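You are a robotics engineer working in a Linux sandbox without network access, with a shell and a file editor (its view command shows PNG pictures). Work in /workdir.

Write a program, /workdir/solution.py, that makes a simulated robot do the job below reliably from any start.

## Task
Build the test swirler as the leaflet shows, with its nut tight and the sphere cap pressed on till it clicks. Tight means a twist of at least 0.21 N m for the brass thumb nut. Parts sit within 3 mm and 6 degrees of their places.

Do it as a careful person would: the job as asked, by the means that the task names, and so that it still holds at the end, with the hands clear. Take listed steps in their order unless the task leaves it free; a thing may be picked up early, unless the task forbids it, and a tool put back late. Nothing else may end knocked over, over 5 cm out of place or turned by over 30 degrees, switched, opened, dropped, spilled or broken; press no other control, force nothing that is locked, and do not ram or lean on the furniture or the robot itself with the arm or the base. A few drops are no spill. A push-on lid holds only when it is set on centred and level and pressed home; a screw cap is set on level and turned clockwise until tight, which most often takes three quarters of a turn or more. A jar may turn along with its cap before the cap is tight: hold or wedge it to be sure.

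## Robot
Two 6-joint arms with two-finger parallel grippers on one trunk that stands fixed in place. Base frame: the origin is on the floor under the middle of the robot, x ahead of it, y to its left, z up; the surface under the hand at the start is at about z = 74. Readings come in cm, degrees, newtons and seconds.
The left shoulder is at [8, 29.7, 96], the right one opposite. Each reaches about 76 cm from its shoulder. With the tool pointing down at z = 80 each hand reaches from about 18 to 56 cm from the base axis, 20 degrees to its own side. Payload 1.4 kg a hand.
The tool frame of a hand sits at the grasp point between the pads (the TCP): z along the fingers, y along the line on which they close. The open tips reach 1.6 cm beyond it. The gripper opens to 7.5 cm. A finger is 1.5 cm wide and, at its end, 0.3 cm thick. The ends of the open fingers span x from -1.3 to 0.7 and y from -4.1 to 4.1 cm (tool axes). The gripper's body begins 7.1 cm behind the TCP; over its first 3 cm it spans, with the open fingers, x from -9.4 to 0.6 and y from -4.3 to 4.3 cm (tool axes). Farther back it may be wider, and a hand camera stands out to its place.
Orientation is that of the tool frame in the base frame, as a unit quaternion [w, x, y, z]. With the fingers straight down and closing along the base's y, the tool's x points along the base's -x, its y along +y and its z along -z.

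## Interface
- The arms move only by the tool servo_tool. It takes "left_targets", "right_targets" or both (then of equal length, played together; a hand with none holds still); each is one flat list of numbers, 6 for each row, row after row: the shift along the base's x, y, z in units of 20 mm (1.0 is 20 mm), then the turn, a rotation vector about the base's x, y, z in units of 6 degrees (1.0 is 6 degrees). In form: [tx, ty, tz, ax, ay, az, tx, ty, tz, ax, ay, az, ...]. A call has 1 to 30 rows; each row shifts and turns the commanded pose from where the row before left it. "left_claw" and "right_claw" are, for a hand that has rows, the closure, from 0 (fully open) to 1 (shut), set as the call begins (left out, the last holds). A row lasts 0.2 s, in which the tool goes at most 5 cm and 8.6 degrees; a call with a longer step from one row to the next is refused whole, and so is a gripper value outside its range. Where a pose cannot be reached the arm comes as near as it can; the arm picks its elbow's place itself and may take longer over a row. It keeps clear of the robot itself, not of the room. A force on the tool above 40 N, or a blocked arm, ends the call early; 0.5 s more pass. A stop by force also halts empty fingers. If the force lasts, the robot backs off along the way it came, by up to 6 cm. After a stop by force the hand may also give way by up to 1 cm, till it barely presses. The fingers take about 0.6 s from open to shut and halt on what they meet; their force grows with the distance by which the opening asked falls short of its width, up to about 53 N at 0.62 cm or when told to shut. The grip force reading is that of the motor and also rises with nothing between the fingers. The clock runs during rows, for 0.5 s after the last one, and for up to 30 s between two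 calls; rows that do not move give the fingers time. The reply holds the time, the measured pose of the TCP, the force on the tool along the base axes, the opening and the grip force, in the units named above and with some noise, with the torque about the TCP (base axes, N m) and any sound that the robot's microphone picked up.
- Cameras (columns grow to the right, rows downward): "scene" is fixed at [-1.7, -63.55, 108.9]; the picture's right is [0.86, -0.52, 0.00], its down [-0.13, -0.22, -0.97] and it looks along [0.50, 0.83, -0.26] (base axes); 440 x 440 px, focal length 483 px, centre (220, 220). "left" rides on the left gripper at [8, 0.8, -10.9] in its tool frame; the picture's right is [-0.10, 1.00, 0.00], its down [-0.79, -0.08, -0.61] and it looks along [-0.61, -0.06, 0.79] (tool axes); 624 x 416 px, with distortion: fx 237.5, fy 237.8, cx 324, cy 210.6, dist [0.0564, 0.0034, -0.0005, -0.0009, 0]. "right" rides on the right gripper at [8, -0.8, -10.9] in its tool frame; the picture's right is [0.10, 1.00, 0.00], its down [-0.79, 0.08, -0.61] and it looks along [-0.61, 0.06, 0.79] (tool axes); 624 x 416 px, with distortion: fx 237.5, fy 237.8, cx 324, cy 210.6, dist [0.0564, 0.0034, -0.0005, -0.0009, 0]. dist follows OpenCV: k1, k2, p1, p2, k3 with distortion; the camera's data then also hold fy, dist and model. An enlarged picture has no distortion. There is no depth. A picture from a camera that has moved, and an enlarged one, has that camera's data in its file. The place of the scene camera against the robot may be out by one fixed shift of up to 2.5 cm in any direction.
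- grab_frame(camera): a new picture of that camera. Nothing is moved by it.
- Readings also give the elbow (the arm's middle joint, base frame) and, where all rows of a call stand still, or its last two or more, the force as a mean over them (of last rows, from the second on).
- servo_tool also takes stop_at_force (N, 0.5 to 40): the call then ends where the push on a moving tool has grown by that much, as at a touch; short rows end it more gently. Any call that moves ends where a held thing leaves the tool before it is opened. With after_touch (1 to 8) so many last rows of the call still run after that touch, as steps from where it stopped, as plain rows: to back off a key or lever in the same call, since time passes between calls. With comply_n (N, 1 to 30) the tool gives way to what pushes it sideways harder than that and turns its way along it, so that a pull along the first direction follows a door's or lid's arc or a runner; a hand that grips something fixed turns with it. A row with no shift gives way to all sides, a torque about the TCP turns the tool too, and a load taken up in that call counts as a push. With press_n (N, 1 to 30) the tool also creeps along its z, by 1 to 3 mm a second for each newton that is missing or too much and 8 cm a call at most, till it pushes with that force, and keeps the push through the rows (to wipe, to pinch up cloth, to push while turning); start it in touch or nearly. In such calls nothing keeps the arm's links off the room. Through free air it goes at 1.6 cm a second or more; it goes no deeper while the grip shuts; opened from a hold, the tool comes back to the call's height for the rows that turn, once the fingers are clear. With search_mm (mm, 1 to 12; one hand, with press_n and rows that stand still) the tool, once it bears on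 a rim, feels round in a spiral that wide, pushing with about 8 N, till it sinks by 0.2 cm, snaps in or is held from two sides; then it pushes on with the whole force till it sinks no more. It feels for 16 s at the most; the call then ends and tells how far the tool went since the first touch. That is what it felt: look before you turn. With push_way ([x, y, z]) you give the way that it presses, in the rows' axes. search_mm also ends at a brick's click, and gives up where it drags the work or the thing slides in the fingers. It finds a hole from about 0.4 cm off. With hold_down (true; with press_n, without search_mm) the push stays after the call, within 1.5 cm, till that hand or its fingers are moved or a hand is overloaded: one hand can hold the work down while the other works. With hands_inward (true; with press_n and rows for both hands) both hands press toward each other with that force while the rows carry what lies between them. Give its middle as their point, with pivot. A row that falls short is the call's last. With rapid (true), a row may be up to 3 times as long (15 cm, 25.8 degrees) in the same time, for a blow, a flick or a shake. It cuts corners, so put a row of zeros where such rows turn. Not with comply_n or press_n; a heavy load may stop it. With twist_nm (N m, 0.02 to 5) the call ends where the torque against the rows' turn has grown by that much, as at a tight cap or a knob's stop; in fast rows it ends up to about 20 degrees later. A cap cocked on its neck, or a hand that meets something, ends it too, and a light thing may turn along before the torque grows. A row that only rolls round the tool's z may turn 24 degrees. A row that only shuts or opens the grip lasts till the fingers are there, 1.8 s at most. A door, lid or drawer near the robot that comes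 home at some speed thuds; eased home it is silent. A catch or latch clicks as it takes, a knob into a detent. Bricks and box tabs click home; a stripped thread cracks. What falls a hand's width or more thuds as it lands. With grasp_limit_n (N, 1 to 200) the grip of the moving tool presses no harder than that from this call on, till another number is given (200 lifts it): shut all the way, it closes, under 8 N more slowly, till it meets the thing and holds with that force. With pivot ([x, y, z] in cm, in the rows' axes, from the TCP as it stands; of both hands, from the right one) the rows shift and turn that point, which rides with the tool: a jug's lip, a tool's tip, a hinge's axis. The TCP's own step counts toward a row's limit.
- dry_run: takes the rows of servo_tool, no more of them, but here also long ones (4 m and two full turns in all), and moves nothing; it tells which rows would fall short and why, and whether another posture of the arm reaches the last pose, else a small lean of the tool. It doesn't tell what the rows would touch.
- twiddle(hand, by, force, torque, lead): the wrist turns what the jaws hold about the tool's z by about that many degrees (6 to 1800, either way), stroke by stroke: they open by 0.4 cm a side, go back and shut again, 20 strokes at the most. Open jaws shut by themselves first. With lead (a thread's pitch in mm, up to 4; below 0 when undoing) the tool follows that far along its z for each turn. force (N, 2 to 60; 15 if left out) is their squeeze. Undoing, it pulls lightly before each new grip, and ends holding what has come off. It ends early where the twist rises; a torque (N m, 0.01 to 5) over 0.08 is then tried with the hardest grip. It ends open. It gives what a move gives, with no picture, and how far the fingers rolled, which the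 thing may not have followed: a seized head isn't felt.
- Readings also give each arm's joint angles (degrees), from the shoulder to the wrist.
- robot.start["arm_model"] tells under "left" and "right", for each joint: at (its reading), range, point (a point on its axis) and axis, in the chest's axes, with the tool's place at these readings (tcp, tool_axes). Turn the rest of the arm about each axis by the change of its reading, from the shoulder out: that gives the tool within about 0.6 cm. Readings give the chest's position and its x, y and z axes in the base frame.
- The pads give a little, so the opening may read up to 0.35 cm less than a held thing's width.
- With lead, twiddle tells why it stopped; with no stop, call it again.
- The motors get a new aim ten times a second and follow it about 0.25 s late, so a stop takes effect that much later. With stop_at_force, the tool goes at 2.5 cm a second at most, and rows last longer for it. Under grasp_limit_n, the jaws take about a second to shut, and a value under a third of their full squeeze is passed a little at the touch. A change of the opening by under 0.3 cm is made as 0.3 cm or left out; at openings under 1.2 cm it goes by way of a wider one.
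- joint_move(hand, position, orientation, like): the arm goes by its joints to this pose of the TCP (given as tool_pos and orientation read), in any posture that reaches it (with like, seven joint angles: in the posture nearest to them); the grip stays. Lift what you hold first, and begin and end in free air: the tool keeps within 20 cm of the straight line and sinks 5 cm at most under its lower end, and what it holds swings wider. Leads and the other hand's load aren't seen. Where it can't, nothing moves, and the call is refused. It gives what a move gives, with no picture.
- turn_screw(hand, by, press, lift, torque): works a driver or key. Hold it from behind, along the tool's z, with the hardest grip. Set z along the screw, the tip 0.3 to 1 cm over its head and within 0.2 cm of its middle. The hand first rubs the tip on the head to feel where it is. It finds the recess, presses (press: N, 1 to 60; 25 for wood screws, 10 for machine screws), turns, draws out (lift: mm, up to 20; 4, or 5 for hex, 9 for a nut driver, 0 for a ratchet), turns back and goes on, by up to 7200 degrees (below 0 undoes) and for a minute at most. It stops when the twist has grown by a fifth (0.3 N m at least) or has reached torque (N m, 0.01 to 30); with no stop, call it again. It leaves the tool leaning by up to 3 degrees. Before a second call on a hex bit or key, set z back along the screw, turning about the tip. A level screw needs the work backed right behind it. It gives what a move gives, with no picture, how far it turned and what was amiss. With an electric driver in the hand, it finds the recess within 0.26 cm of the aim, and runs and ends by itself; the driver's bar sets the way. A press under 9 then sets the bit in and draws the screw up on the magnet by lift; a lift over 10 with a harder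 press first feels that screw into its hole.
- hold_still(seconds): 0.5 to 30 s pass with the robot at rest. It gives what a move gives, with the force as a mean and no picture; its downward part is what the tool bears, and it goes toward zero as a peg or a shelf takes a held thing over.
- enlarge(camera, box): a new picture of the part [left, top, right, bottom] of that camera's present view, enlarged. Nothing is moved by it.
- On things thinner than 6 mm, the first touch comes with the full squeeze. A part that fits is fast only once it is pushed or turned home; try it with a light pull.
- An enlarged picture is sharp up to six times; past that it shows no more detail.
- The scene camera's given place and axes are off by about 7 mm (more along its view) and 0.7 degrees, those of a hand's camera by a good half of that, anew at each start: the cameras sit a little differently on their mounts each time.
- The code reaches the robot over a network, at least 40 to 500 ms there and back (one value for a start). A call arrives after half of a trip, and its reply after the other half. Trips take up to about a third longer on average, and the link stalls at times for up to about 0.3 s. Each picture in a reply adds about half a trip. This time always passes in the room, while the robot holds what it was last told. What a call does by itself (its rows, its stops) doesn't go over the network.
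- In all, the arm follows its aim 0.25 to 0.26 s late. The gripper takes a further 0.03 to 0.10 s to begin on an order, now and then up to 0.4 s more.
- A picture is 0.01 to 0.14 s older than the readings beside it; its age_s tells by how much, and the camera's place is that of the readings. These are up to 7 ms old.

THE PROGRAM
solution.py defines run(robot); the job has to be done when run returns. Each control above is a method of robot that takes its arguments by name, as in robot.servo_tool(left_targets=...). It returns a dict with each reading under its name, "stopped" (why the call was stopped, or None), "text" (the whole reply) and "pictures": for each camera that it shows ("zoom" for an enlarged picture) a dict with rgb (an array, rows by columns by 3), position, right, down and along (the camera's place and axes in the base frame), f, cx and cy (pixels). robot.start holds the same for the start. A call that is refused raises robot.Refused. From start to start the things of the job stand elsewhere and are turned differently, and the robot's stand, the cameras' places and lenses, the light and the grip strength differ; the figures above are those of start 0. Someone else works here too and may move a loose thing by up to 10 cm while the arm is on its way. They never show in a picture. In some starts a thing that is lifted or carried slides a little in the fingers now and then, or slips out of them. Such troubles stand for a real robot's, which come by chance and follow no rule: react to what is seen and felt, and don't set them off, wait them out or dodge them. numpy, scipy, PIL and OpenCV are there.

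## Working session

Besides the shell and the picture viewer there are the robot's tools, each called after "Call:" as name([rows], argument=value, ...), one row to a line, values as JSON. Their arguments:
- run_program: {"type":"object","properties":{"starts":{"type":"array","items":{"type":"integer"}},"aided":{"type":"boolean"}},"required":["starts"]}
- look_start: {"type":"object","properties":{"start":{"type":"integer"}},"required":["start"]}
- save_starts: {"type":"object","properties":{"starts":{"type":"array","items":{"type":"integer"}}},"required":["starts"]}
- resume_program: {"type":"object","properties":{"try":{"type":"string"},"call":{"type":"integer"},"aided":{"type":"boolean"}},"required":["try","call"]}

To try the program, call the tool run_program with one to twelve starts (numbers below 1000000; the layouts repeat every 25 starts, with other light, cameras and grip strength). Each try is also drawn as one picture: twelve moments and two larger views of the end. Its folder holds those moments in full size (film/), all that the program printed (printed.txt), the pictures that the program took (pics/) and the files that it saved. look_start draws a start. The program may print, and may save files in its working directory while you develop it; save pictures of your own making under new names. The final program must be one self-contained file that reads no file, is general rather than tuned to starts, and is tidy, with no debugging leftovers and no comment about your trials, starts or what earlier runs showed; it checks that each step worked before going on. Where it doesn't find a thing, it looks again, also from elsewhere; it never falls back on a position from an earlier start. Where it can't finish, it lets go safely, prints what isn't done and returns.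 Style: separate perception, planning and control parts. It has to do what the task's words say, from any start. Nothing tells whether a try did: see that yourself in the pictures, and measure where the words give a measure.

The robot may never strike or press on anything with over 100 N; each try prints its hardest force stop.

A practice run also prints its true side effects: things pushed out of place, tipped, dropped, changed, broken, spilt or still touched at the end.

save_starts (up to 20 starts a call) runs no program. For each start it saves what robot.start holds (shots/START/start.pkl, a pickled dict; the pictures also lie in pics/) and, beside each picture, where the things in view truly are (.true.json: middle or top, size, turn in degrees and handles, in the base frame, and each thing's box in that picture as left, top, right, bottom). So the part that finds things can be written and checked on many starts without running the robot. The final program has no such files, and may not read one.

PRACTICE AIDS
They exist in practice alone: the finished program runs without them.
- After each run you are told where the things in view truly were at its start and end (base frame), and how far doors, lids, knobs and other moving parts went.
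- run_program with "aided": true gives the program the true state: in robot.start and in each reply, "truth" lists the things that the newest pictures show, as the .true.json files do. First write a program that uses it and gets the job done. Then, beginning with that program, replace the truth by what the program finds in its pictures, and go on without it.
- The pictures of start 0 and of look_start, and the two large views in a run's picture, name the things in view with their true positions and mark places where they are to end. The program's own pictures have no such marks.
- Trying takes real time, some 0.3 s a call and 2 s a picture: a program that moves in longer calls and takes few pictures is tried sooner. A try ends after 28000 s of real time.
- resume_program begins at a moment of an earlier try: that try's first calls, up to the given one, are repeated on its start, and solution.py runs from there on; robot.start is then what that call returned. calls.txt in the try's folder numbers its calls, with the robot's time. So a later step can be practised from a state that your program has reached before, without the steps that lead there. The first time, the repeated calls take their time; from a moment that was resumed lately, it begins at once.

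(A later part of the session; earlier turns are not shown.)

```bash
cd /workdir; cat src/p_job.py src/n_job.py
```

```text
# =============================================================================
# The job
# =============================================================================

class Job:
    PATIENCE = 12  # troubles that are worked round before giving up

    def __init__(self, robot):
        start = robot.start
        chains = {hand: Chain(start['arm_model'][hand], np.array(start['chest position'])) for hand in HANDS}
        mounts = {hand: inv(pose_read(start, hand)) @ camera_read(start['pictures'][hand]) for hand in HANDS}
        calibration = Calibration(chains, mounts)
        self.world = World()
        self.arms = {hand: Arm(robot, hand, calibration) for hand in HANDS}
        planner = Planner(self.world, calibration)
        self.strategy = Strategy(self.world, planner)
        self.handler = Handler(self.arms, self.world, planner, Eyes(self.world, calibration))
        self.scout = Scout(self.handler)
        self.explored = self.tight = False
        self.last_seen = np.zeros(3)

    def steps_left(self):
        """The leaflet's steps that are not done, in their order: a name and the part that it is about."""
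        steps = [('%s put on' % kind.name, kind) for kind in ORDER if self.strategy.loose(kind)]
        if not self.tight:
            steps.insert(len(steps) - len(self.strategy.loose(CAP)), ('nut tightened', None))
        return steps

    def in_hand(self):
        return [thing for thing in self.world.things if isinstance(thing.host, Arm)]

    def advance(self):
        """Does the one thing that is due."""
        kind = self.steps_left()[0][1]
        if not self.explored:
            self.scout.explore()
            self.explored = True
        elif any(thing.missing for thing in self.world.things):
            self.scout.find_missing([], self.last_seen)
        elif self.in_hand():
            self.put_away(self.in_hand()[0])
        elif kind is None:
            move = self.strategy.settle_plate()
            if move:
                self.handler.carry(move)
            else:
                Spanner(self.handler).tighten(self.world.all(NUT)[0])
                self.tight = True
        else:
            move = self.strategy.next_move(kind)
            if move is None:
                raise Trouble('no grip takes the %s to its place' % kind.name)
            self.handler.carry(move)

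    def put_away(self, thing):
        arm = self.handler.arm(thing.host.hand)
        target = self.strategy.put_away(arm, thing)
        if target is None:
            raise Trouble('there is nowhere to leave the %s' % thing.kind.name)
        self.handler.put(arm, thing, target)

    def take_stock(self, trouble):
        """Brings the beliefs in line with what went wrong."""
        lost = [trouble.lost] if trouble.lost and not isinstance(trouble.lost.host, Arm) else []
        for thing in self.in_hand():
            thing.host.follow([], rest=4)
            if thing.host.gap < 0.2:
                lost.append(thing)
        for thing in lost:
            self.last_seen = thing.middle
            thing.lose()

    def work(self):
        for _ in range(self.PATIENCE):
            try:
                while self.steps_left():
                    self.advance()
                return
            except Trouble as trouble:
                print('Trouble:', trouble)
                self.take_stock(trouble)

    def withdraw(self):
        """Leaves what the hands hold and takes them clear."""
        for thing in self.in_hand():
            with suppress(Trouble):
                self.put_away(thing)
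        for arm in self.arms.values():
            with suppress(Trouble):
                self.handler.park(arm)


def run(robot):
    job = Job(robot)
    job.work()
    job.withdraw()
    left = [name for name, _ in job.steps_left()]
    print('Not done: ' + ', '.join(left) if left else 'The swirler is built.')
# =============================================================================
# Control: taking parts and putting them down
# =============================================================================

class Handler:
    NUDGES = ((0, 0), (0, 0), (0.15, 0), (-0.15, 0), (0, 0.15), (0, -0.15))  # of each try at a seat

    def __init__(self, arms, world, planner, eyes):
        self.arms, self.world, self.planner, self.eyes = arms, world, planner, eyes

    def outline(self, arm):
        """Points of the hand and its load in the tool's frame, their margins, and the load."""
        load = self.world.carried_by(arm)
        points = np.vstack([hand_points(arm.gap)]
                           + [apply(inv(arm.pose) @ thing.pose, thing.kind.points) for thing in load])
        return points, np.r_[HAND_MARGINS, np.zeros(len(points) - len(HAND_MARGINS))], load

    def travel(self, arm, goal):
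        way = self.planner.route(arm.hand, arm.pose, goal, *self.outline(arm))
        if way is None:
            raise Trouble('no free way for the %s arm' % arm.hand)
        if not arm.follow(way):
            raise Trouble('the %s arm was stopped on its way' % arm.hand)

    def rise(self, arm):
        """Straight up, till the hand and its load are above all that stands on the table."""
        lowest = apply(arm.pose, self.outline(arm)[0])[:, 2].min()
        goal = self.planner.lifted(arm.hand, arm.pose, arm.pose[2, 3] + AIRSPACE[2] + 1 - lowest)
        if lowest < AIRSPACE[2] and goal is not None:
            arm.glide(goal, 1.5)

    def park(self, arm):
        home = self.planner.home(arm.hand)
        if norm(difference(arm.pose, home)[:3]) > 3:
            self.travel(arm, home)

    def arm(self, hand):
        """An arm to work with; the other one gets out of its way."""
        self.park(self.arms[other_hand(hand)])
        return self.arms[hand]

    def carry(self, move):
        arm, thing = self.arm(move.transfer.hand), move.transfer.thing
        self.take(arm, thing, move.transfer.grip)
        self.put(arm, thing, move.target)

    def put(self, arm, thing, target):
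        (self.set_down if target.host is None else self.insert)(arm, thing, target)

    def reach(self, arm, thing, grip):
        """Shuts the fingers on a part; gives its pose as seen, and the tool's before they shut."""
        arm.open(grip.width + Planner.OPENING)
        self.travel(arm, raised(thing.pose @ grip.pose, Planner.APPROACH))
        seen = self.eyes.locate(arm, thing)
        if seen is None:
            raise Trouble('the %s is not where it was' % thing.kind.name, thing.host or thing)
        goal = seen @ grip.pose
        arm.glide(raised(goal, Planner.APPROACH - 0.8))
        if not arm.glide(raised(goal, 0.5), 0.5, stop_at_force=12):
            arm.glide(raised(arm.pose, Planner.APPROACH))
            raise Trouble('the fingers met something', thing.host or thing)
        arm.glide(goal, 0.4)
        arm.settle(goal, 0.12)
        before = arm.pose
        arm.shut()
        note('shut', thing.kind.name, arm.gap, grip.width, difference(goal, before)[:3], difference(goal, arm.pose))
        if abs(arm.gap + 0.12 - grip.width) > 0.3:
            arm.open(grip.width + Planner.OPENING)
            arm.glide(raised(arm.pose, Planner.APPROACH))
            raise Trouble('the fingers missed the %s' % thing.kind.name, thing.host or thing)
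        return seen, before

    def take(self, arm, thing, grip):
        seen, before = self.reach(arm, thing, grip)
        self.hold(arm, thing, seen)
        weight = sum(part.kind.weight for part in self.world.carried_by(arm))
        if weight > 3:
            arm.strain(weight)
        arm.glide(raised(before, Planner.APPROACH if weight < 3 else 2), 0.7)
        note('lifted', difference(before, arm.pose), arm.reply[arm.hand + '_ft_force'])

    @staticmethod
    def hold(arm, thing, seen):
        """The closing fingers have centred the thing between them."""
        thing.put(seen, arm)
        thing.local = shift(y=-apply(thing.local, thing.kind.middle)[1]) @ thing.local

    def check_hold(self, arm, thing):
        if arm.gap < 0.2 or not any(self.eyes.held(arm, thing) for _ in range(2)):
            raise Trouble('the %s is not in the fingers' % thing.kind.name, thing)

    def best_place(self, arm, thing, target):
        place = self.planner.placing(arm.hand, thing, grip_on(arm, thing), target, -0.3)[1]
        if place is None:
            raise Trouble('no place for the %s as it is held' % thing.kind.name)
        return place

    def set_down(self, arm, thing, target):
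        place = self.best_place(arm, thing, target)
        self.travel(arm, raised(place @ inv(thing.local), 2))
        self.check_hold(arm, thing)
        goal = place @ inv(thing.local)
        arm.glide(raised(goal, 1.0), 0.5)
        arm.glide(raised(goal, -0.3), 0.3, touching=True)
        if arm.lift:
            arm.strain(0)
        note('down', difference(goal, arm.pose), arm.reply[arm.hand + '_ft_force'])
        self.release(arm, thing, place, None)

    def insert(self, arm, thing, target):
        self.check_hold(arm, thing)
        for nudge in self.NUDGES:
            place = self.best_place(arm, thing, target)
            goal = self.line_up(arm, thing, target, place) @ shift(*nudge)
            if self.lower(arm, goal, target.travel) and (thing.kind is not CAP or self.press(arm)):
                break
            arm.glide(raised(goal, target.travel + Planner.HOVER))
        else:
            raise Trouble('the %s does not go in' % thing.kind.name)
        self.release(arm, thing, target.host.pose @ place, target.host)
        note('seated', self.eyes.seated(arm, thing))

    def line_up(self, arm, thing, target, place):
        """Brings a part over its place; gives the tool's pose with the part home."""
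        hover = raised(target.host.pose @ place @ inv(thing.local), target.travel + Planner.HOVER + 1.5)
        self.travel(arm, self.planner.peering(arm.hand, hover, thing.kind))
        picture = self.eyes.close_up(arm, target.host, 1)
        host = self.eyes.standing(arm, target.host, picture)
        if host is None:
            raise Trouble('the %s is not where it was' % target.host.kind.name, target.host)
        self.check_hold(arm, thing)
        return host @ place @ inv(thing.local)

    def lower(self, arm, goal, travel):
        """Lowers a part into the mouth of its seat and on; False if it is held up."""
        arm.glide(raised(goal, travel + 1.3))
        arm.glide(raised(goal, travel + 0.45), 0.4)
        arm.settle(raised(goal, travel + 0.45))
        note('mouth', difference(raised(goal, travel + 0.45), arm.pose))
        inside = raised(goal, max(travel - 1.5, -0.3))
        arm.glide(inside, 0.25, stop_at_force=12, touching=True)
        note('in', difference(inside, arm.pose), arm.reply[arm.hand + '_ft_force'])
        if difference(inside, arm.pose)[2] > 0.75:
            return False
        if travel > 1.2:
            arm.glide(raised(goal, -0.3), 0.5, stop_at_force=12, touching=True)
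            note('home', difference(goal, arm.pose), arm.reply[arm.hand + '_ft_force'])
        return difference(goal, arm.pose)[2] < 0.45

    @staticmethod
    def press(arm):
        """Presses ever harder until a snap is heard."""
        arm.heard = ''
        for force in range(6, 27, 3):
            if not arm.strain(-force) or 'snap' in arm.heard:
                break
        note('pressed', force, arm.heard, arm.reply[arm.hand + '_ft_force'])
        arm.strain(0)
        return 'snap' in arm.heard

    def release(self, arm, thing, place, host):
        arm.open(arm.gap + Planner.LETTING_GO + 0.2)
        thing.put(place, host)
        arm.glide(raised(arm.pose, Planner.APPROACH))


class Spanner:
    """Screws the nut down with the left hand, stroke by stroke."""

    GRIP = Grip(shift(z=0.7) @ POINTING_DOWN @ shift(z=-PAD), 2.95, 0)
    NEEDED, AIMED_AT = 0.22, 0.32  # N m beyond the friction of free turning
    BEARING = 0.08  # N m at which the nut has met the collar
    LONGEST = 1.6 * 360 * (THREAD_TOP - NUT_HOME) / PITCH

    def __init__(self, handler):
        self.handler = handler
        self.twists = []  # (degrees turned, N m read)

    @property
    def turned(self):
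        return self.twists[-1][0] if self.twists else 0

    def gains(self):
        """Each twist so far beyond the friction of free turning, as the mean of two readings."""
        angles, twists = np.array([(0, 0)] + self.twists).T
        free = twists[angles < self.turned - 240]
        return angles[1:], (twists[1:] + twists[:-1]) / 2 - np.clip(np.median(free) if len(free) else 1, 0, 0.15)

    def ended(self):
        """The twist is there, or it has stopped growing as the fingers slip."""
        angles, gains = self.gains()
        slack = np.r_[0, angles[gains < self.AIMED_AT / 2]][-1]
        return bool(self.twists) and (gains[-1] > self.AIMED_AT or self.turned - slack > 110
                                      or self.turned > self.LONGEST)

    def tighten(self, nut):
        handler, arm = self.handler, self.handler.arm('left')
        stack = [nut.host] + handler.world.carried_by(nut.host)
        gap = self.GRIP.width + Planner.LETTING_GO + 0.3
        span = handler.planner.stroke(arm.hand, nut.pose @ self.GRIP.pose, gap, stack)
        if span is None or span[0] - span[1] < 50:
            raise Trouble('there is no room to turn the nut')
        first, last = span
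        seen, _ = handler.reach(arm, nut, self.GRIP._replace(pose=turn(z=first) @ self.GRIP.pose))
        axis = shift(*seen[:3, 3]) @ turn(z=heading(seen[:3, 0]))

        def tool(angle):
            return axis @ shift(z=-min(PITCH * self.turned / 360, THREAD_TOP - NUT_HOME)) @ turn(z=angle) @ self.GRIP.pose

        while True:
            self.stroke(arm, tool, first, last)
            arm.strain(0)
            arm.open(gap)
            if self.ended():
                break
            arm.follow([tool(angle) for angle in np.linspace(last, first, 2 + (first - last) // 8)[1:]])
            arm.settle(tool(first), 0.12)
            arm.shut()
        arm.glide(raised(arm.pose, Planner.APPROACH))
        nut.local = raised(nut.local, NUT_HOME - nut.local[2, 3])
        note('seated', handler.eyes.seated(arm, nut), self.turned, self.gains()[1][-8:])
        if self.gains()[1][-10:].max() < self.NEEDED:
            raise Trouble('the nut does not get tight')

    def stroke(self, arm, tool, angle, last):
        """One clockwise stroke; once the nut bears, in short steps that press the plate down against spinning."""
        while angle > last and not self.ended():
            bearing = bool(self.twists) and self.gains()[1][-1] > self.BEARING
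            step = min(12 if bearing else 48, angle - last)
            way = [tool(a) for a in np.linspace(angle, angle - step, 2 + (step - 1) // 8)[1:]]
            if not arm.follow(way, rest=3, lift=-9 if bearing else -3, touching=True):
                raise Trouble('the hand was stopped at the nut')
            angle -= step
            self.twists.append((self.turned + step, arm.twist))
            note('twist', self.turned, arm.twist, arm.reply[arm.hand + '_ft_force'], arm.heard)
```

```bash
cd /workdir; cat src/a_geom.py src/b_kin.py src/d_hand.py src/e_kit.py
```

```text
"""Builds the test swirler with two arms and their hand cameras.

Lengths are in cm and angles in degrees. A pose is a 4 x 4 matrix; a step is a
6-vector, a shift followed by a rotation vector.

Parts of this file: geometry, the robot's build, the kit's shapes, perception,
planning, control, and the job itself.
"""
import itertools
from collections import namedtuple
from contextlib import contextmanager, suppress
from functools import cached_property, partial

import cv2
import numpy as np
from scipy.ndimage import (binary_opening, distance_transform_edt, gaussian_filter1d, label,
                           minimum_filter1d)
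from scipy.spatial import ConvexHull, cKDTree
from scipy.spatial.transform import Rotation

# =============================================================================
# Geometry
# =============================================================================

inv = np.linalg.inv
norm = np.linalg.norm
UP = np.array([0.0, 0.0, 1.0])


def pose(rotation=None, place=(0, 0, 0)):
    T = np.eye(4)
    T[:3, 3] = place
    if rotation is not None:
        T[:3, :3] = rotation
    return T


def shift(x=0.0, y=0.0, z=0.0):
    return pose(None, (x, y, z))


def turn(x=0.0, y=0.0, z=0.0):
    return pose(cv2.Rodrigues(np.radians([x, y, z], dtype=float))[0])


def from_step(step):
    return shift(*step[:3]) @ turn(*step[3:6])


def to_step(T):
    return np.r_[T[:3, 3], Rotation.from_matrix(T[:3, :3]).as_rotvec(degrees=True)]


def apply(T, points):
    return np.asarray(points, float) @ T[:3, :3].T + T[:3, 3]


def unit(v):
    return v / (norm(v, axis=-1, keepdims=True) + 1e-12)


def wrap(angle, period=360.0):
    return (angle + period / 2) % period - period / 2


def heading(v):
    return np.degrees(np.arctan2(v[1], v[0]))


def lean(T):
    """Angle between a pose's z axis and the vertical."""
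    return np.degrees(np.arccos(np.clip(T[2, 2], -1, 1)))


def difference(A, B):
    """Shift and turn, in the base axes, that take pose A to pose B."""
    return np.r_[B[:3, 3] - A[:3, 3], to_step(B @ inv(A))[3:]]


def moved(T, step):
    """Pose T shifted and turned about its own origin, in the base axes."""
    return pose(turn(*step[3:6])[:3, :3] @ T[:3, :3], T[:3, 3] + step[:3])


def between(A, B, share):
    return moved(A, difference(A, B) * share)


# =============================================================================
# The robot's build
# =============================================================================

HANDS = ('left', 'right')
POINTING_DOWN = pose(np.diag([-1.0, 1.0, -1.0]))


def other_hand(hand):
    return HANDS[1 - HANDS.index(hand)]


class Chain:
    """Forward and inverse kinematics of one arm, from the model that the robot gives."""

    WEIGHTS = (0, 14, 10, 4.5, 4, 7)  # N, of each link
    STIFFNESS = np.array([82, 82, 82, 40, 12, 12])  # N m per radian, of each joint

    def __init__(self, model, chest):
        real = [i for i, axis in enumerate(model['axis']) if norm(axis) > 0.5]
        self.at = np.array(model['at'])[real]
        self.limits = np.array(model['range'])[real]
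        self.points = np.array(model['point'])[real] + chest
        self.axes = unit(np.array(model['axis'])[real])
        u, _, v = np.linalg.svd(np.array(model['tool_axes']).T)
        self.tool = pose(u @ v, np.array(model['tcp']) + chest)
        base, shoulder, elbow, bend, side, roll = self.points
        wrist = roll + self.axes[5] * np.dot(side - roll, self.axes[5])
        self.base = base[:2]
        self.wrist = apply(inv(self.tool), wrist)
        self.shoulder = np.array([norm((shoulder - base)[:2]), shoulder[2]])
        self.links = norm(elbow - shoulder), norm(bend - elbow), norm(wrist - bend)
        across = np.cross(UP, unit((wrist - base) * [1, 1, 0]))
        natural = [UP, across, across, across,
                   np.cross(unit(wrist - bend), across), self.tool[:3, 2]]
        self.signs = np.sign([np.dot(a, b) for a, b in zip(self.axes, natural)])
        self.zero = self.at - self.signs * self._angles(self.tool[None])[0]

    def _angles(self, tools):
        """Joint angles in a plain geometric convention; NaN beyond reach."""
        x, z = tools[:, :3, 0], tools[:, :3, 2]
        wrist = tools[:, :3, :3] @ self.wrist + tools[:, :3, 3]
        flat = wrist[:, :2] - self.base
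        swing = np.arctan2(flat[:, 1], flat[:, 0])
        out = np.stack([np.cos(swing), np.sin(swing), 0 * swing], 1)
        across = np.cross(UP, out)
        sideways = np.arcsin(np.clip((z * across).sum(1), -1, 1))
        pitch = np.arctan2((z * out).sum(1), z[:, 2]) % (2 * np.pi)
        upper, fore, last = self.links
        r = norm(flat, axis=1) - self.shoulder[0] - last * np.sin(pitch)
        h = wrist[:, 2] - self.shoulder[1] - last * np.cos(pitch)
        cosine = (r * r + h * h - upper ** 2 - fore ** 2) / (2 * upper * fore)
        elbow = np.arccos(np.where(abs(cosine) <= 1, cosine, np.nan))
        shoulder = np.arctan2(r, h) - np.arctan2(fore * np.sin(elbow), upper + fore * np.cos(elbow))
        rest = out * np.cos(pitch)[:, None] - UP * np.sin(pitch)[:, None]
        roll = np.arctan2((np.cross(rest, x) * z).sum(1), (rest * x).sum(1))
        return np.degrees(np.stack(
            [swing, shoulder, elbow, pitch - shoulder - elbow, sideways, roll], 1))

    def joints(self, tools):
        """Joint readings for one tool pose or a stack of them."""
        tools = np.asarray(tools)
        q = self.zero + self.signs * self._angles(tools.reshape(-1, 4, 4))
        return q.reshape(tools.shape[:-2] + (6,))

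    def margin(self, q):
        """Degrees left to the nearest joint stop or to a stretched elbow."""
        room = np.minimum(q - self.limits[:, 0], self.limits[:, 1] - q).min(-1)
        bent = (q[..., 2] - self.zero[2]) * self.signs[2] - 20
        return np.nan_to_num(np.minimum(room, bent), nan=-90.0)

    def frames(self, q):
        """How each link has moved from the model's posture."""
        T, frames = np.eye(4), []
        for point, axis, angle in zip(self.points, self.axes, q - self.at):
            R = turn(*(axis * angle))[:3, :3]
            T = T @ pose(R, point - R @ point)
            frames.append(T)
        return frames

    def forward(self, q):
        return self.frames(q)[-1] @ self.tool

    def straining(self, tool, force):
        """The pose to command so that the soft arm stays at the given one and exerts a force."""
        if not np.any(force):
            return tool
        q = self.joints(tool)
        torques = [np.cross(tool[:3, 3] - apply(T, point), force) @ T[:3, :3] @ axis / 100
                   for T, point, axis in zip(self.frames(q), self.points, self.axes)]
        return self.forward(q + np.degrees(torques / self.STIFFNESS))

    def loads(self, q):
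        """The arm's own weight as a torque (N m) about each joint."""
        frames = self.frames(q)
        points = [apply(T, p) for T, p in zip(frames, self.points)] + [apply(frames[5], self.tool[:3, 3])]
        moment, weight, torques = np.zeros(3), 0.0, np.zeros(6)
        for i in range(5, 0, -1):
            weight += self.WEIGHTS[i]
            moment += self.WEIGHTS[i] * (points[i] + points[i + 1]) / 2
            axis = frames[i][:3, :3] @ self.axes[i]
            torques[i] = np.cross(moment - weight * points[i], -UP) @ axis / 100
        return torques


# =============================================================================
# The hand's shape, in the tool frame
# =============================================================================

FULL_GAP = 7.5
FINGER_SECTIONS = (  # height z, back edge x, thickness at the front and at the back
    (1.62, -0.56, 0.25, 0.25), (-1.1, -2.8, 0.73, 0.5), (-2.8, -4.75, 1.40, 0.9),
    (-4.25, -6.6, 2.00, 1.6), (-5.05, -9.5, 2.40, 2.4), (-6.5, -9.5, 2.40, 2.4))
FINGER_FRONT = 0.7
FINGER = [Hull([corner for z, back, front_thickness, back_thickness in pair
                for corner in ((FINGER_FRONT, 0, z), (FINGER_FRONT, front_thickness, z),
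                               (back, 0, z), (back, back_thickness, z))])
          for pair in zip(FINGER_SECTIONS, FINGER_SECTIONS[1:])]
PALM = box((-9.4, 0.6), (-4.4, 4.4), (-10.1, -6.4))
WRIST_AND_CAMERA = (box((-8.0, -0.8), (-3.6, 3.6), (-20.0, -10.1)),
                    box((-1.0, 7.6), (-1.5, 1.5), (-13.6, -11.8)),
                    box((7.6, 10.6), (-2.4, 2.4), (-13.6, -10.5)))
FINGER_POINTS = np.vstack([FINGER[0].surface(0.5)] + [part.surface() for part in FINGER[1:]])
PALM_POINTS = np.vstack([part.surface(1.3) for part in (PALM, *WRIST_AND_CAMERA)])
HAND_MARGINS = np.r_[np.tile(np.interp(FINGER_POINTS[:, 2], (-4, 0), (0.4, 0)), 2),
                     np.full(len(PALM_POINTS), 0.7)]
MIRROR = np.diag([1.0, -1.0, 1.0, 1.0])


def hand_shape(gap):
    """The parts of the hand that stand in its own camera's view."""
    fingers = [(part, side @ shift(y=gap / 2)) for part in FINGER for side in (np.eye(4), MIRROR)]
    return Group(fingers + [(PALM, np.eye(4))])


def hand_points(gap):
    finger = FINGER_POINTS + [0, gap / 2, 0]
    return np.vstack([finger, apply(MIRROR, finger), PALM_POINTS])


def finger_edges(gap):
    """The edges of the fingers that stand out in their own hand's camera."""
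    lines = np.array([[(0.714, 0.26, 1.44), (0.70, 0.727, -1.16)],
                      [(0.70, 0.727, -1.16), (0.68, 2.32, -4.96)],
                      [(0.615, 0.10, 1.64), (0.615, 0.24, 1.64)],
                      [(-2.673, 0.07, -0.944), (-4.70, 0.264, -2.73)]]) + [0, gap / 2, 0]
    return Lines(np.vstack([lines, apply(MIRROR, lines)]))


# =============================================================================
# The kit: each part's shape, how it can be held, and where it belongs on the plate
# =============================================================================

TABLE = 74.0
AIRSPACE = (63, 39, 88)  # short of this x and y and above this z, the arms move freely
PAD = 1.0  # a part is held this far beyond the TCP, near the fingertips
TILTS = (0, 15, -15, 25, -25, 35, 42, 48)
SPINS = [turn(z=a) for a in range(0, 360, 15)]

Grip = namedtuple('Grip', 'pose width cost')  # pose: the tool's, in the part's frame


class Kind:
    """What all parts of one sort share. A part's frame lies in the middle of its foot."""

    def __init__(self, name, colour, shape, holds=(), seats=(), travel=0.0,
                 spins=SPINS, reversible=False, tilts=TILTS, weight=0.3, rests=(np.eye(4),)):
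        """holds: (width, height, turn about z, cost). travel: the guided way into the seat.

        rests: the poses in which it can lie on the table.
        """
        self.name, self.colour, self.shape = name, colour, shape
        self.seats, self.travel, self.spins, self.weight = seats, travel, spins, weight
        self.rests = rests
        self.points = shape.surface()
        self.height = self.points[:, 2].max()
        self.radius = norm(self.points[:, :2], axis=1).max()
        self.middle = UP * self.height / 2
        self.reach = norm(self.points - self.middle, axis=1).max()
        flip = shift(z=self.height) @ turn(y=180)
        self.symmetries = np.array(spins + [S @ flip for S in spins if reversible])
        self.grips = []
        for (width, height, spin, cost), tilt in itertools.product(holds, tilts):
            held = shift(z=height) @ turn(z=spin) @ turn(y=-tilt) @ POINTING_DOWN @ shift(z=-PAD)
            if (shape.distance(apply(held, hand_points(width + 0.4))) - HAND_MARGINS).min() > 0.08:
                self.grips.append(Grip(held, width, cost))

    def headings(self, rest):
        """The turns about the vertical that give this resting pose another outline."""
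        return [0] if self.spins is SPINS and lean(rest) % 180 < 1 else range(0, 180, 10)


def bored(outside, bore, recess=(), bevel=0.085):
    """A turned part with a chamfered hole right through it, and maybe a recess underneath."""
    foot, top = (recess[-1][1] if recess else 0), outside[-1][1]
    return Turned([*outside, (bore + bevel, top), (bore, top - bevel),
                   (bore, foot + bevel), (bore + bevel, foot), *recess[::-1], outside[0]])


def shoulder(radius, height, bevel=0.06):
    return (radius, height - bevel), (radius - bevel, height)


PLATE_TOP, ROD_TOP, SLOT_DEPTH = 1.4, 13.56, 1.0
THREAD_TOP, NUT_HOME, PITCH = 11.25, 10.45, 0.125  # the nut slides down to THREAD_TOP
SLOTS = [turn(z=40 * k) @ shift(4.705, 0, PLATE_TOP) @ turn(z=30) for k in range(9)]
RACK_SLOTS = [shift(x, 3.8 * k, PLATE_TOP) for x in (-3.4, 3.4) for k in range(-2, 3)][:9]
SUNK = shift(z=-SLOT_DEPTH)

PLATE = Kind(
    'back plate', 'dark',
    Drilled(Turned([(0, 0), (7, 0), *shoulder(7, PLATE_TOP, 0.05), (0.4, PLATE_TOP),
                    *shoulder(0.4, ROD_TOP, 0.1), (0, ROD_TOP)], unmarked=(4,)),
            Slots(SLOTS, 3.655, 0.55, 0.1)),
    holds=[(0.8, 8.8, 0, 0), (0.8, 10.5, 0, 0.3), (0.8, 11.6, 0, 0.6), (0.8, 12.9, 0, 0.9)], weight=13.3)
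RACK = Kind(
    'rack', 'blue',
    Drilled(box((-6.73, 6.73), (-9.43, 9.43), (0, PLATE_TOP)), Slots(RACK_SLOTS, 3.72, 0.6, 0.1)),
    spins=[turn()])
HUB = Kind(
    'hub', 'red',
    bored([(2.2, 0), *shoulder(2.2, 0.4), (1.5, 0.4), *shoulder(1.5, 1), (1, 1), *shoulder(1, 5.4)], 0.435),
    holds=[(2.0, 4.7, 0, 0), (2.0, 5.2, 0, 0.5), (2.0, 4.0, 0, 0)],
    seats=[shift(z=PLATE_TOP)], travel=ROD_TOP - PLATE_TOP)
VANE = Kind(
    'vane', 'light', blade(3.58, 0.5, 4.17, 0.135, 0.09),
    holds=[(width, height, spin, cost) for width, spin in ((0.5, 0), (3.6, 90))
           for height, cost in ((2.8, 0), (3.5, 0.4))],
    seats=[slot @ SUNK for slot in SLOTS], travel=SLOT_DEPTH,
    spins=[turn(), turn(z=180)], reversible=True)
SHROUD = Kind(
    'shroud', 'light',
    bored([(6.85, 0), (6.85, 0.64), *shoulder(6.85, 0.98), (2.6, 0.98), *shoulder(2.6, 4)], 2.085,
          recess=[(6.5, 0), (6.5, 0.6)]),
    holds=[(5.2, 2.4, 0, 0), (5.2, 3.2, 0, 0.3)], seats=[shift(z=4.0)], travel=ROD_TOP - 4.0)
PLUG = Kind(
    'neck plug', 'blue',
    bored([(2, 0), (2, 0.65), (2.6, 0.65), *shoulder(2.6, 1.09), (1.1, 1.09), *shoulder(1.1, 2.3)], 0.45),
    holds=[(2.2, 1.9, 0, 0), (2.2, 2.15, 0, 0.3)], seats=[shift(z=7.35)], travel=ROD_TOP - 7.35)
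COLLAR = Kind(
    'collar', 'black', bored([(1.04, 0), (1.1, 0.06), *shoulder(1.1, 0.8)], 0.435),
    holds=[(2.2, 0.77, 0, 0), (2.2, 1.0, 0, 0.3)], seats=[shift(z=9.65)], travel=ROD_TOP - 9.65,
    reversible=True)
NUT = Kind(
    'nut', 'brass', bored([(0.8, 0), (0.8, 0.39), (1.43, 0.39), (1.43, 1.5)], 0.425),
    holds=[(2.95, 0.95, 0, 0), (2.95, 1.2, 0, 0.3)], seats=[shift(z=THREAD_TOP)], travel=ROD_TOP - THREAD_TOP,
    tilts=(0, 15, 25, 35, 42, 48))
CAP = Kind(
    'sphere cap', 'light',
    Group([(Turned([(0.505, 0), (0.84, 0), (0.9, 0.06), (0.9, 0.9), *shoulder(0.9, 1.18), (0, 1.18),
                    (0, 0.9), (0.42, 0.9), (0.42, 0.085)]), np.eye(4)), (Ball(1.0), shift(z=2.2))]),
    holds=[(2.0, 2.2, 0, 0), (1.8, 0.65, 0, 0)], seats=[shift(z=ROD_TOP - 0.9)], travel=0.9,
    tilts=(0, 15, -15, 45, 55, 65, 87, -55, -65, -87),
    rests=(shift(z=0.97) @ turn(y=87.4) @ shift(z=-1.6), np.eye(4)))

ORDER = (HUB, VANE, SHROUD, PLUG, COLLAR, NUT, CAP)  # as on the leaflet


class Thing:
    """One part, and where it is believed to be: on the table, or in a host that carries it."""

    NOWHERE = shift(x=-1e3)

    def __init__(self, kind):
        self.kind = kind
        self.lose()

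    def lose(self):
        self.put(self.NOWHERE)

    @property
    def missing(self):
        return self.local is self.NOWHERE

    def put(self, place, host=None):
        self.host, self.local = host, place if host is None else inv(host.pose) @ place

    @property
    def pose(self):
        return self.local if self.host is None else self.host.pose @ self.local

    @property
    def middle(self):
        return apply(self.pose, self.kind.middle)
```

```bash
cd /workdir; cat src/c_shapes.py src/f_fit.py
```

```text
# =============================================================================
# Shapes: each tells its visible edges, what it hides, and how far points are from it
# =============================================================================

def segment(a, b, spacing):
    """Sample points along a straight edge, each with its direction."""
    a, b = np.asarray(a, float), np.asarray(b, float)
    count = max(1, int(norm(b - a) / spacing))
    share = (np.arange(count)[:, None] + 0.5) / count
    return np.hstack([a + share * (b - a), np.tile(unit(b - a), (count, 1))])


def ring(radius, height, spacing):
    a = np.linspace(0, 2 * np.pi, max(12, int(2 * np.pi * radius / spacing)), endpoint=False)
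    c, s = np.cos(a), np.sin(a)
    return np.stack([radius * c, radius * s, height + 0 * a, -s, c, 0 * a], 1)


def placed(T, samples):
    return np.hstack([apply(T, samples[:, :3]), samples[:, 3:] @ T[:3, :3].T])


class Turned:
    """A solid of revolution about z; its outline (radius, height) runs anticlockwise."""

    CELL, BORDER = 0.02, 3.0
    ALONG_RAY = np.r_[np.geomspace(0.06, 1, 10), np.arange(1.25, 18, 0.25)]

    def __init__(self, outline, unmarked=()):
        self.outline = np.array(outline, float)
        self.rims = [p for i, p in enumerate(self.outline) if p[0] > 0 and i not in unmarked]
        self.radius, self.height = self.outline.max(0)
        size = np.array([self.radius + self.BORDER, self.height + 2 * self.BORDER]) / self.CELL
        solid = np.zeros(size[::-1].astype(int), np.uint8)
        corners = (self.outline + [0, self.BORDER]) / self.CELL
        cv2.fillPoly(solid, [np.round(corners).astype(np.int32)], 1)
        self.field = self.CELL * (cv2.distanceTransform(1 - solid, cv2.DIST_L2, 5)
                                  - cv2.distanceTransform(solid, cv2.DIST_L2, 5))

    def distance(self, points):
        rows, columns = self.field.shape
        r = np.hypot(points[..., 0], points[..., 1]) / self.CELL
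        z = (points[..., 2] + self.BORDER) / self.CELL
        return self.field[np.clip(z + 0.5, 0, rows - 1).astype(int),
                          np.clip(r + 0.5, 0, columns - 1).astype(int)]

    def hides(self, eye, points):
        reach = np.minimum(self.ALONG_RAY, norm(eye - points, axis=1)[:, None])
        rays = points[:, None] + reach[..., None] * unit(eye - points)[:, None]
        return (self.distance(rays) < -1.5 * self.CELL).any(1)

    def edges(self, eye, spacing):
        found = [ring(r, z, spacing) for r, z in self.rims]
        away, towards = np.hypot(eye[0], eye[1]), np.arctan2(eye[1], eye[0])
        for (r0, z0), (r1, z1) in zip(self.outline, self.outline[1:]):
            if z1 - z0 < 0.25:
                continue
            cosine = (r0 + (r1 - r0) * (eye[2] - z0) / (z1 - z0)) / max(away, 1e-6)
            if abs(cosine) < 1:
                for a in towards + np.arccos(cosine) * np.array([-1, 1]):
                    c, s = np.cos(a), np.sin(a)
                    found.append(segment([r0 * c, r0 * s, z0], [r1 * c, r1 * s, z1], spacing))
        found = np.vstack(found)
        return found[~self.hides(eye, found[:, :3])]

    def surface(self, spacing=1.0):
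        """Points spread over the surface, for clearance checks."""
        return np.vstack([ring(r, z, spacing)[:, :3]
                          for a, b in zip(self.outline, self.outline[1:])
                          for r, z in np.linspace(a, b, 1 + int(norm(b - a) / spacing), False)])


class Ball:
    def __init__(self, radius):
        self.radius = radius

    def distance(self, points):
        return norm(points, axis=-1) - self.radius

    def hides(self, eye, points):
        rays = unit(eye - points)
        nearest = np.maximum(-(points * rays).sum(1), 0)[:, None] * rays + points
        return self.distance(nearest) < -0.02

    def edges(self, eye, spacing):
        sine = self.radius / norm(eye)
        facing = turn(z=heading(eye)) @ turn(y=np.degrees(np.arccos(unit(eye)[2])))
        return placed(facing, ring(self.radius * np.sqrt(1 - sine ** 2), self.radius * sine, spacing))

    def surface(self, spacing=1.0):
        return np.vstack([ring(self.radius * np.cos(a), self.radius * np.sin(a), spacing)[:, :3]
                          for a in np.radians(np.arange(-90, 91, 30))])


class Hull:
    """The convex hull of some corners."""

    def __init__(self, corners):
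        self.corners = np.array(corners, float)
        hull = ConvexHull(self.corners)
        self.planes, self.triangles = hull.equations, hull.simplices
        self.creases = [(sorted(set(hull.simplices[i]) & set(hull.simplices[j])), [i, j])
                        for i, others in enumerate(hull.neighbors) for j in others
                        if i < j and self.planes[i, :3] @ self.planes[j, :3] < 0.99]
        self.faces = np.unique(self.planes.round(5), axis=0)

    def distance(self, points):
        return (points @ self.faces[:, :3].T + self.faces[:, 3]).max(-1)

    def hides(self, eye, points):
        start = points @ self.faces[:, :3].T + self.faces[:, 3] + 0.02
        rate = (eye - points) @ self.faces[:, :3].T + 1e-9
        enter = np.where(rate < 0, -start / rate, 0).max(1)
        leave = np.where(rate > 0, -start / rate, 1).min(1)
        return np.maximum(enter, 0) < np.minimum(leave, 1)

    def edges(self, eye, spacing):
        facing = self.planes[:, :3] @ eye + self.planes[:, 3] > 0
        return np.vstack([segment(*self.corners[ends], spacing) for ends, faces in self.creases
                          if facing[faces].any() and norm(np.subtract(*self.corners[ends])) > 0.15])

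    def surface(self, spacing=1.0):
        points = []
        for a, b, c in self.corners[self.triangles]:
            n = int(np.ceil(max(norm(b - a), norm(c - a), norm(c - b)) / spacing))
            points += [a + (i * (b - a) + j * (c - a)) / n
                       for i in range(n + 1) for j in range(n + 1 - i)]
        points = np.vstack([self.corners, points])
        return points[np.unique(np.round(points / spacing), axis=0, return_index=True)[1]]


def box(xs, ys, zs):
    return Hull(list(itertools.product(xs, ys, zs)))


def blade(length, width, height, corner, bevel):
    """An upright slab with its four corners cut off and a bevel round its top and its foot."""
    plan = [(length / 2, width / 2 - corner), (length / 2 - corner, width / 2)]
    inset = [(x - bevel * a, y - bevel * b) for (x, y), (a, b) in zip(plan, ((1, 0.414), (0.414, 1)))]
    return Hull([(x * i, y * j, z) for i, j in itertools.product((-1, 1), repeat=2)
                 for z, outline in ((0, inset), (bevel, plan), (height - bevel, plan), (height, inset))
                 for x, y in outline])


class Group:
    """Several shapes that keep their places against each other."""

    def __init__(self, members):
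        self.members = [(shape, T, inv(T)) for shape, T in members]

    def distance(self, points):
        return np.min([s.distance(apply(back, points)) for s, _, back in self.members], 0)

    def hides(self, eye, points):
        hidden = np.zeros(len(points), bool)
        for shape, _, back in self.members:
            hidden |= shape.hides(apply(back, eye), apply(back, points))
        return hidden

    def edges(self, eye, spacing):
        found = np.vstack([placed(T, s.edges(apply(back, eye), spacing))
                           for s, T, back in self.members])
        return found[~self.hides(eye, found[:, :3])]

    def surface(self, spacing=1.0):
        return np.vstack([apply(T, s.surface(spacing)) for s, T, _ in self.members])


class Slots:
    """The mouths of chamfered slots, given by their poses in the face that holds them."""

    def __init__(self, poses, length, width, bevel):
        self.poses, self.half, self.bevel = poses, np.array([length, width]) / 2, bevel

    def edges(self, eye, spacing):
        found = []
        for T in self.poses:
            seen_from = apply(inv(T), eye)
            for axis, sign in itertools.product((0, 1), (-1, 1)):
                out, along = np.eye(3)[axis] * sign, np.eye(3)[1 - axis] * self.half[1 - axis]
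                lips = [out * (self.half[axis] + self.bevel)]
                if self.bevel and (seen_from - lips[0]) @ (UP - out) > 0:
                    lips.append(out * self.half[axis] - UP * self.bevel)
                found += [placed(T, segment(p - along, p + along, spacing)) for p in lips]
        return np.vstack(found)


class Drilled(Group):
    """A body with slots; the edges down in the slots lie inside the plain body."""

    def __init__(self, body, slots):
        super().__init__([(body, np.eye(4))])
        self.body, self.slots = body, slots

    def hides(self, eye, points):
        return self.body.hides(eye, points + unit(eye - points) * 0.3)

    def edges(self, eye, spacing):
        mouths = self.slots.edges(eye, spacing)
        return np.vstack([self.body.edges(eye, spacing), mouths[~self.hides(eye, mouths[:, :3])]])


class Lines:
    """Straight edges, given as pairs of ends, that are always in view."""

    def __init__(self, lines):
        self.lines = lines

    def edges(self, eye, spacing):
        return np.vstack([segment(a, b, spacing) for a, b in self.lines])


# =============================================================================
# Perception: pictures, and fitting a known shape to their edges
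# =============================================================================

class Picture:
    """One picture with its lens and the pose that its camera is believed to have."""

    def __init__(self, data, camera):
        self.rgb, self.camera = data['rgb'], camera
        self.size = np.array(self.rgb.shape[1::-1])
        self.focal = np.array([data['f'], data.get('fy', data['f'])])
        self.centre = np.array([data['cx'], data['cy']]) - 0.5
        self.dist = np.array(data.get('dist', np.zeros(5)), float)

    @cached_property
    def slopes(self):
        tone = cv2.GaussianBlur(np.log(self.rgb.astype(np.float32) + 20), (0, 0), 0.7)
        return [cv2.Sobel(tone, cv2.CV_32F, *d, scale=1 / 8) for d in ((1, 0), (0, 1))]

    @cached_property
    def noise(self):
        return max(float(np.median(np.sqrt((self.slopes[0] ** 2).mean(2)))), 1e-3)

    def pixels(self, points):
        """Where points of the base frame show."""
        p = apply(inv(self.camera), points)
        depth = np.maximum(p[..., 2], 0.1)
        x, y = p[..., 0] / depth, p[..., 1] / depth
        k1, k2, p1, p2, k3 = self.dist
        r2 = x * x + y * y
        grow = 1 + r2 * (k1 + r2 * (k2 + r2 * k3))
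        return self.centre + self.focal * np.stack(
            [x * grow + 2 * p1 * x * y + p2 * (r2 + 2 * x * x),
             y * grow + p1 * (r2 + 2 * y * y) + 2 * p2 * x * y], -1)

    def shows(self, pixels, border=4):
        return ((pixels > border) & (pixels < self.size - 1 - border)).all(-1)

    def frame_round(self, points):
        """A box of the picture's proportions that holds the points."""
        pixels = np.clip(self.pixels(points), 0, self.size)
        low, high = pixels.min(0), pixels.max(0)
        size = self.size * np.clip(((high - low) / self.size).max(), 1 / 5, 0.7)
        corner = np.clip((low + high - size) / 2, 0, self.size - size)
        return [int(v) for v in (*corner, *(corner + size))]

    def scale(self, point):
        """Pixels per cm at a point."""
        return self.focal[0] / max(apply(inv(self.camera), point)[2], 3.0)

    def edges_across(self, pixels, normals, offsets):
        """Strength (0 to 1) and exact offset of the edges met along each normal."""
        along = normals[:, ::-1] * [1, -1]
        slope = 0
        for side in (-3, -1.5, 0, 1.5, 3):
            spots = pixels[:, None] + side * along[:, None] + offsets[:, None] * normals[:, None]
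            for k in (0, 1):
                taken = cv2.remap(self.slopes[k], spots.astype(np.float32), None, cv2.INTER_CUBIC)
                slope = slope + taken * normals[:, k, None, None] / 5
        slope = np.sqrt((slope ** 2).mean(2))
        before, after = np.roll(slope, 1, 1), np.roll(slope, -1, 1)
        peak = (slope > before) & (slope >= after) & (slope > 1.5 * self.noise)
        peak[:, [0, -1]] = False
        bend = np.where(peak, before - 2 * slope + after, -1)
        exact = offsets + (offsets[1] - offsets[0]) * (before - after) / (2 * bend)
        return peak * slope ** 2 / (slope ** 2 + (3.5 * self.noise) ** 2), exact

    @cached_property
    def grain(self):
        """At each pixel, how clearly an edge runs there and which way, as a vector of twice its angle."""
        gx, gy = self.slopes
        xx, xy, yy = (gx * gx).mean(2), (gx * gy).mean(2), (gy * gy).mean(2)
        return cv2.GaussianBlur(np.dstack([xx - yy, 2 * xy]) / (xx + yy + (5 * self.noise) ** 2)[..., None],
                                (0, 0), 2.0)

    def agreement(self, pixels, normals):
        """For each set of edge samples: how well they lie on like-running edges."""
        nx, ny = normals.T
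        pixels = np.array_split(pixels.astype(np.float32), 1 + len(pixels) // 30000)
        found = np.vstack([cv2.remap(self.grain, some, None, cv2.INTER_NEAREST) for some in pixels])
        return found.reshape(len(found), -1) @ np.stack([nx * nx - ny * ny, 2 * nx * ny], 1).ravel() / len(nx)

    def best_shift(self, pixels, normals, reach):
        """The shift in the picture, up to reach, that lays most samples on like-running edges."""
        few = slice(None, None, 1 + len(pixels) // 400)
        steps = np.arange(-reach, reach + 1, 2.0 + reach // 60)
        shifts = np.array(list(itertools.product(steps, steps)))
        score = self.agreement(shifts[:, None] + pixels[few], normals[few])
        return shifts[np.argmax(score * (1 - 0.15 * (shifts ** 2).sum(1) / reach ** 2))]


class Fit:
    """A shape's pose as fitted to pictures, and the share of its edges that were found."""

    GRID = 0.25
    STAGES = ((4, 1), (2.5, 12), (1.3, 40), (0.8, 60), (0.7, 1))  # width in pixels, tries
    SHARPNESS = 1  # a higher one gives faint edges less weight

    def __init__(self, picture, shape, guess, doubt, covers=None):
        """doubt: how far off the guess may be along and about its own axes (one sigma)."""
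        self.picture, self.shape, self.guess, self.covers = picture, shape, guess, covers
        self.doubt = np.maximum(np.array(doubt, float), 1e-3)
        self.step, self.support, self.count = np.zeros(6), 0.0, 0
        self.information = np.zeros((6, 6))
        self.random = np.random.default_rng(0)
        loose = picture.scale(guess[:3, 3]) * self.doubt[:3].max()
        if loose > 3 and self.STAGES is Fit.STAGES:
            self._jump(min(2.5 * loose, 90))
        for width, tries in self.STAGES:
            if width <= max(2.5, loose):
                self._settle(width, tries)

    @property
    def pose(self):
        return self.guess @ from_step(self.step)

    def _samples(self):
        """Visible edge samples: their points, pixels, normals, and pixel motion per unit of step."""
        picture, T = self.picture, self.pose
        eye = picture.camera[:3, 3]
        local = self.shape.edges(apply(inv(T), eye), 5 / picture.scale(T[:3, 3]))
        samples = placed(T, local)
        pixels = picture.pixels(samples[:, :3])
        keep = picture.shows(pixels)
        if self.covers is not None and keep.any():
            keep[keep] = ~self.covers.hides(eye, samples[keep, :3])
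        local, samples, pixels = local[keep], samples[keep], pixels[keep]
        along = unit(picture.pixels(samples[:, :3] + 0.01 * samples[:, 3:]) - pixels)
        motion = [picture.pixels(apply(self.guess @ from_step(self.step + d), local[:, :3])) - pixels
                  for d in 1e-3 * np.eye(6)]
        return local[:, :3], pixels, along[:, ::-1] * [1, -1], np.stack(motion, -1) / 1e-3

    def _jump(self, reach):
        _, pixels, normals, motion = self._samples()
        if len(pixels) >= 10:
            wanted = np.tile(self.picture.best_shift(pixels, normals, reach), len(pixels))
            J = motion.reshape(-1, 6)
            noise = len(pixels) * 1.0
            self.step += np.linalg.solve(J.T @ J / noise + np.diag(self.doubt ** -2),
                                         J.T @ wanted / noise)

    def _survey(self, width, reach):
        """Along each sample's normal: how much edge lies within about width pixels, and where."""
        _, pixels, normals, motion = self._samples()
        if len(pixels) < 8:
            return None
        offsets = np.arange(-reach, reach + 0.01, self.GRID)
        strength, exact = self.picture.edges_across(pixels, normals, offsets)
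        strength, sigma = strength ** self.SHARPNESS, width / self.GRID
        near, pull = (gaussian_filter1d(a, sigma, axis=1, mode='constant') * sigma * 2.507
                      for a in (strength, strength * exact))
        J = np.einsum('nk,nkj->nj', normals, motion)

        def lookup(table, steps):
            columns = np.clip(np.round((steps @ J.T + reach) / self.GRID), 0, len(offsets) - 1)
            return table[np.arange(len(J)), columns.astype(int)]

        return J, partial(lookup, near), partial(lookup, pull / (near + 1e-9))

    def _settle(self, width, tries):
        """Pulls the samples to the edges within about width pixels, from several beginnings."""
        survey = self._survey(width, np.ceil(3 * width + (6 if tries > 1 else 1)))
        if survey is None:
            self.support, self.count = 0.0, 0
            return
        J, near, pull = survey
        variance, prior = 6 * width ** 2, np.diag(self.doubt ** -2)
        scatter = np.linalg.cholesky(inv(6 * J.T @ J / len(J) / 2.5 ** 2 + prior))
        steps = self.random.normal(size=(tries, 6)) @ scatter.T
        steps[0] = 0
        for _ in range(10):
            weight = (1 - 0.25 / (near(steps) + 0.25)) / variance
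            stiffness = (weight[:, None] * J.T) @ J
            push = (weight * pull(steps)) @ J - prior @ self.step
            steps = np.linalg.solve(stiffness + prior, push[..., None])[..., 0]
        hits = np.minimum(near(steps), 1)
        best = np.argmax(hits.sum(1) - 3 * (((self.step + steps) / self.doubt) ** 2).sum(1))
        self.step = self.step + steps[best]
        self.information, self.support, self.count = stiffness[best], hits[best].mean(), len(J)


class GripFit(Fit):
    """A fit of a part between the pads, where it can only slide and tip."""

    STAGES = ((2.5, 1), (1.3, 20), (0.8, 20), (0.7, 1))
    DOUBT = (0.15, 0.05, 0.15, 0.4, 2, 0.4)
    SLIDES = np.array(list(itertools.product(np.arange(-0.6, 2.2, 0.06), np.arange(-0.6, 0.61, 0.04))))
    TIPS = range(-14, 15, 2)

    def __init__(self, picture, shape, guess, covers):
        super().__init__(picture, shape, guess, self.DOUBT, covers)

    def likelihood(self, steps):
        """How likely steps are against none: a part slides mostly downward."""
        down = unit(-self.guess[2, :3] * [1, 0, 1])
        sunk = steps[..., :3] @ down
        aside = norm(steps[..., :3] - sunk[..., None] * down, axis=-1)
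        return np.exp(-0.1 * np.minimum(abs(sunk) / 0.6, 1) - 0.4 * aside ** 2 - (steps[..., 4] / 25) ** 2)

    def other_guesses(self, count=4):
        """The poses, well apart, to which the part has most likely slid."""
        points, _, normals, _ = self._samples()
        if len(points) < 8:
            return []
        few = slice(None, None, 1 + len(points) // 120)
        down = unit(-self.guess[2, :3] * [1, 0, 1])
        shifts = self.SLIDES @ [down, np.cross(down, [0, 1, 0])]
        steps = np.array([(*shift, 0, tip, 0) for tip in self.TIPS for shift in shifts])
        pixels = np.vstack([self.picture.pixels(apply(self.guess, apply(turn(y=tip), points[few]) + shifts[:, None]))
                            for tip in self.TIPS])
        score, guesses = self.picture.agreement(pixels, normals[few]) * self.likelihood(steps), []
        for _ in range(count):
            best = np.argmax(score)
            guesses.append(self.guess @ from_step(steps[best]))
            score[abs(pixels[:, ::4] - pixels[best, ::4]).max((1, 2)) < 7] = -1
        return guesses


class EdgeOnFit(GripFit):
    """For a flat part seen edge on, only its few short cross edges tell how it has slid."""

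    DOUBT = (0.15, 0, 0.15, 0, 2, 0)
    SHARPNESS = 3

    def _samples(self):
        points, pixels, normals, motion = super()._samples()
        across = abs((normals * unit(motion[..., 0])).sum(1)) > 0.3
        return points[across], pixels[across], normals[across], motion[across]
```

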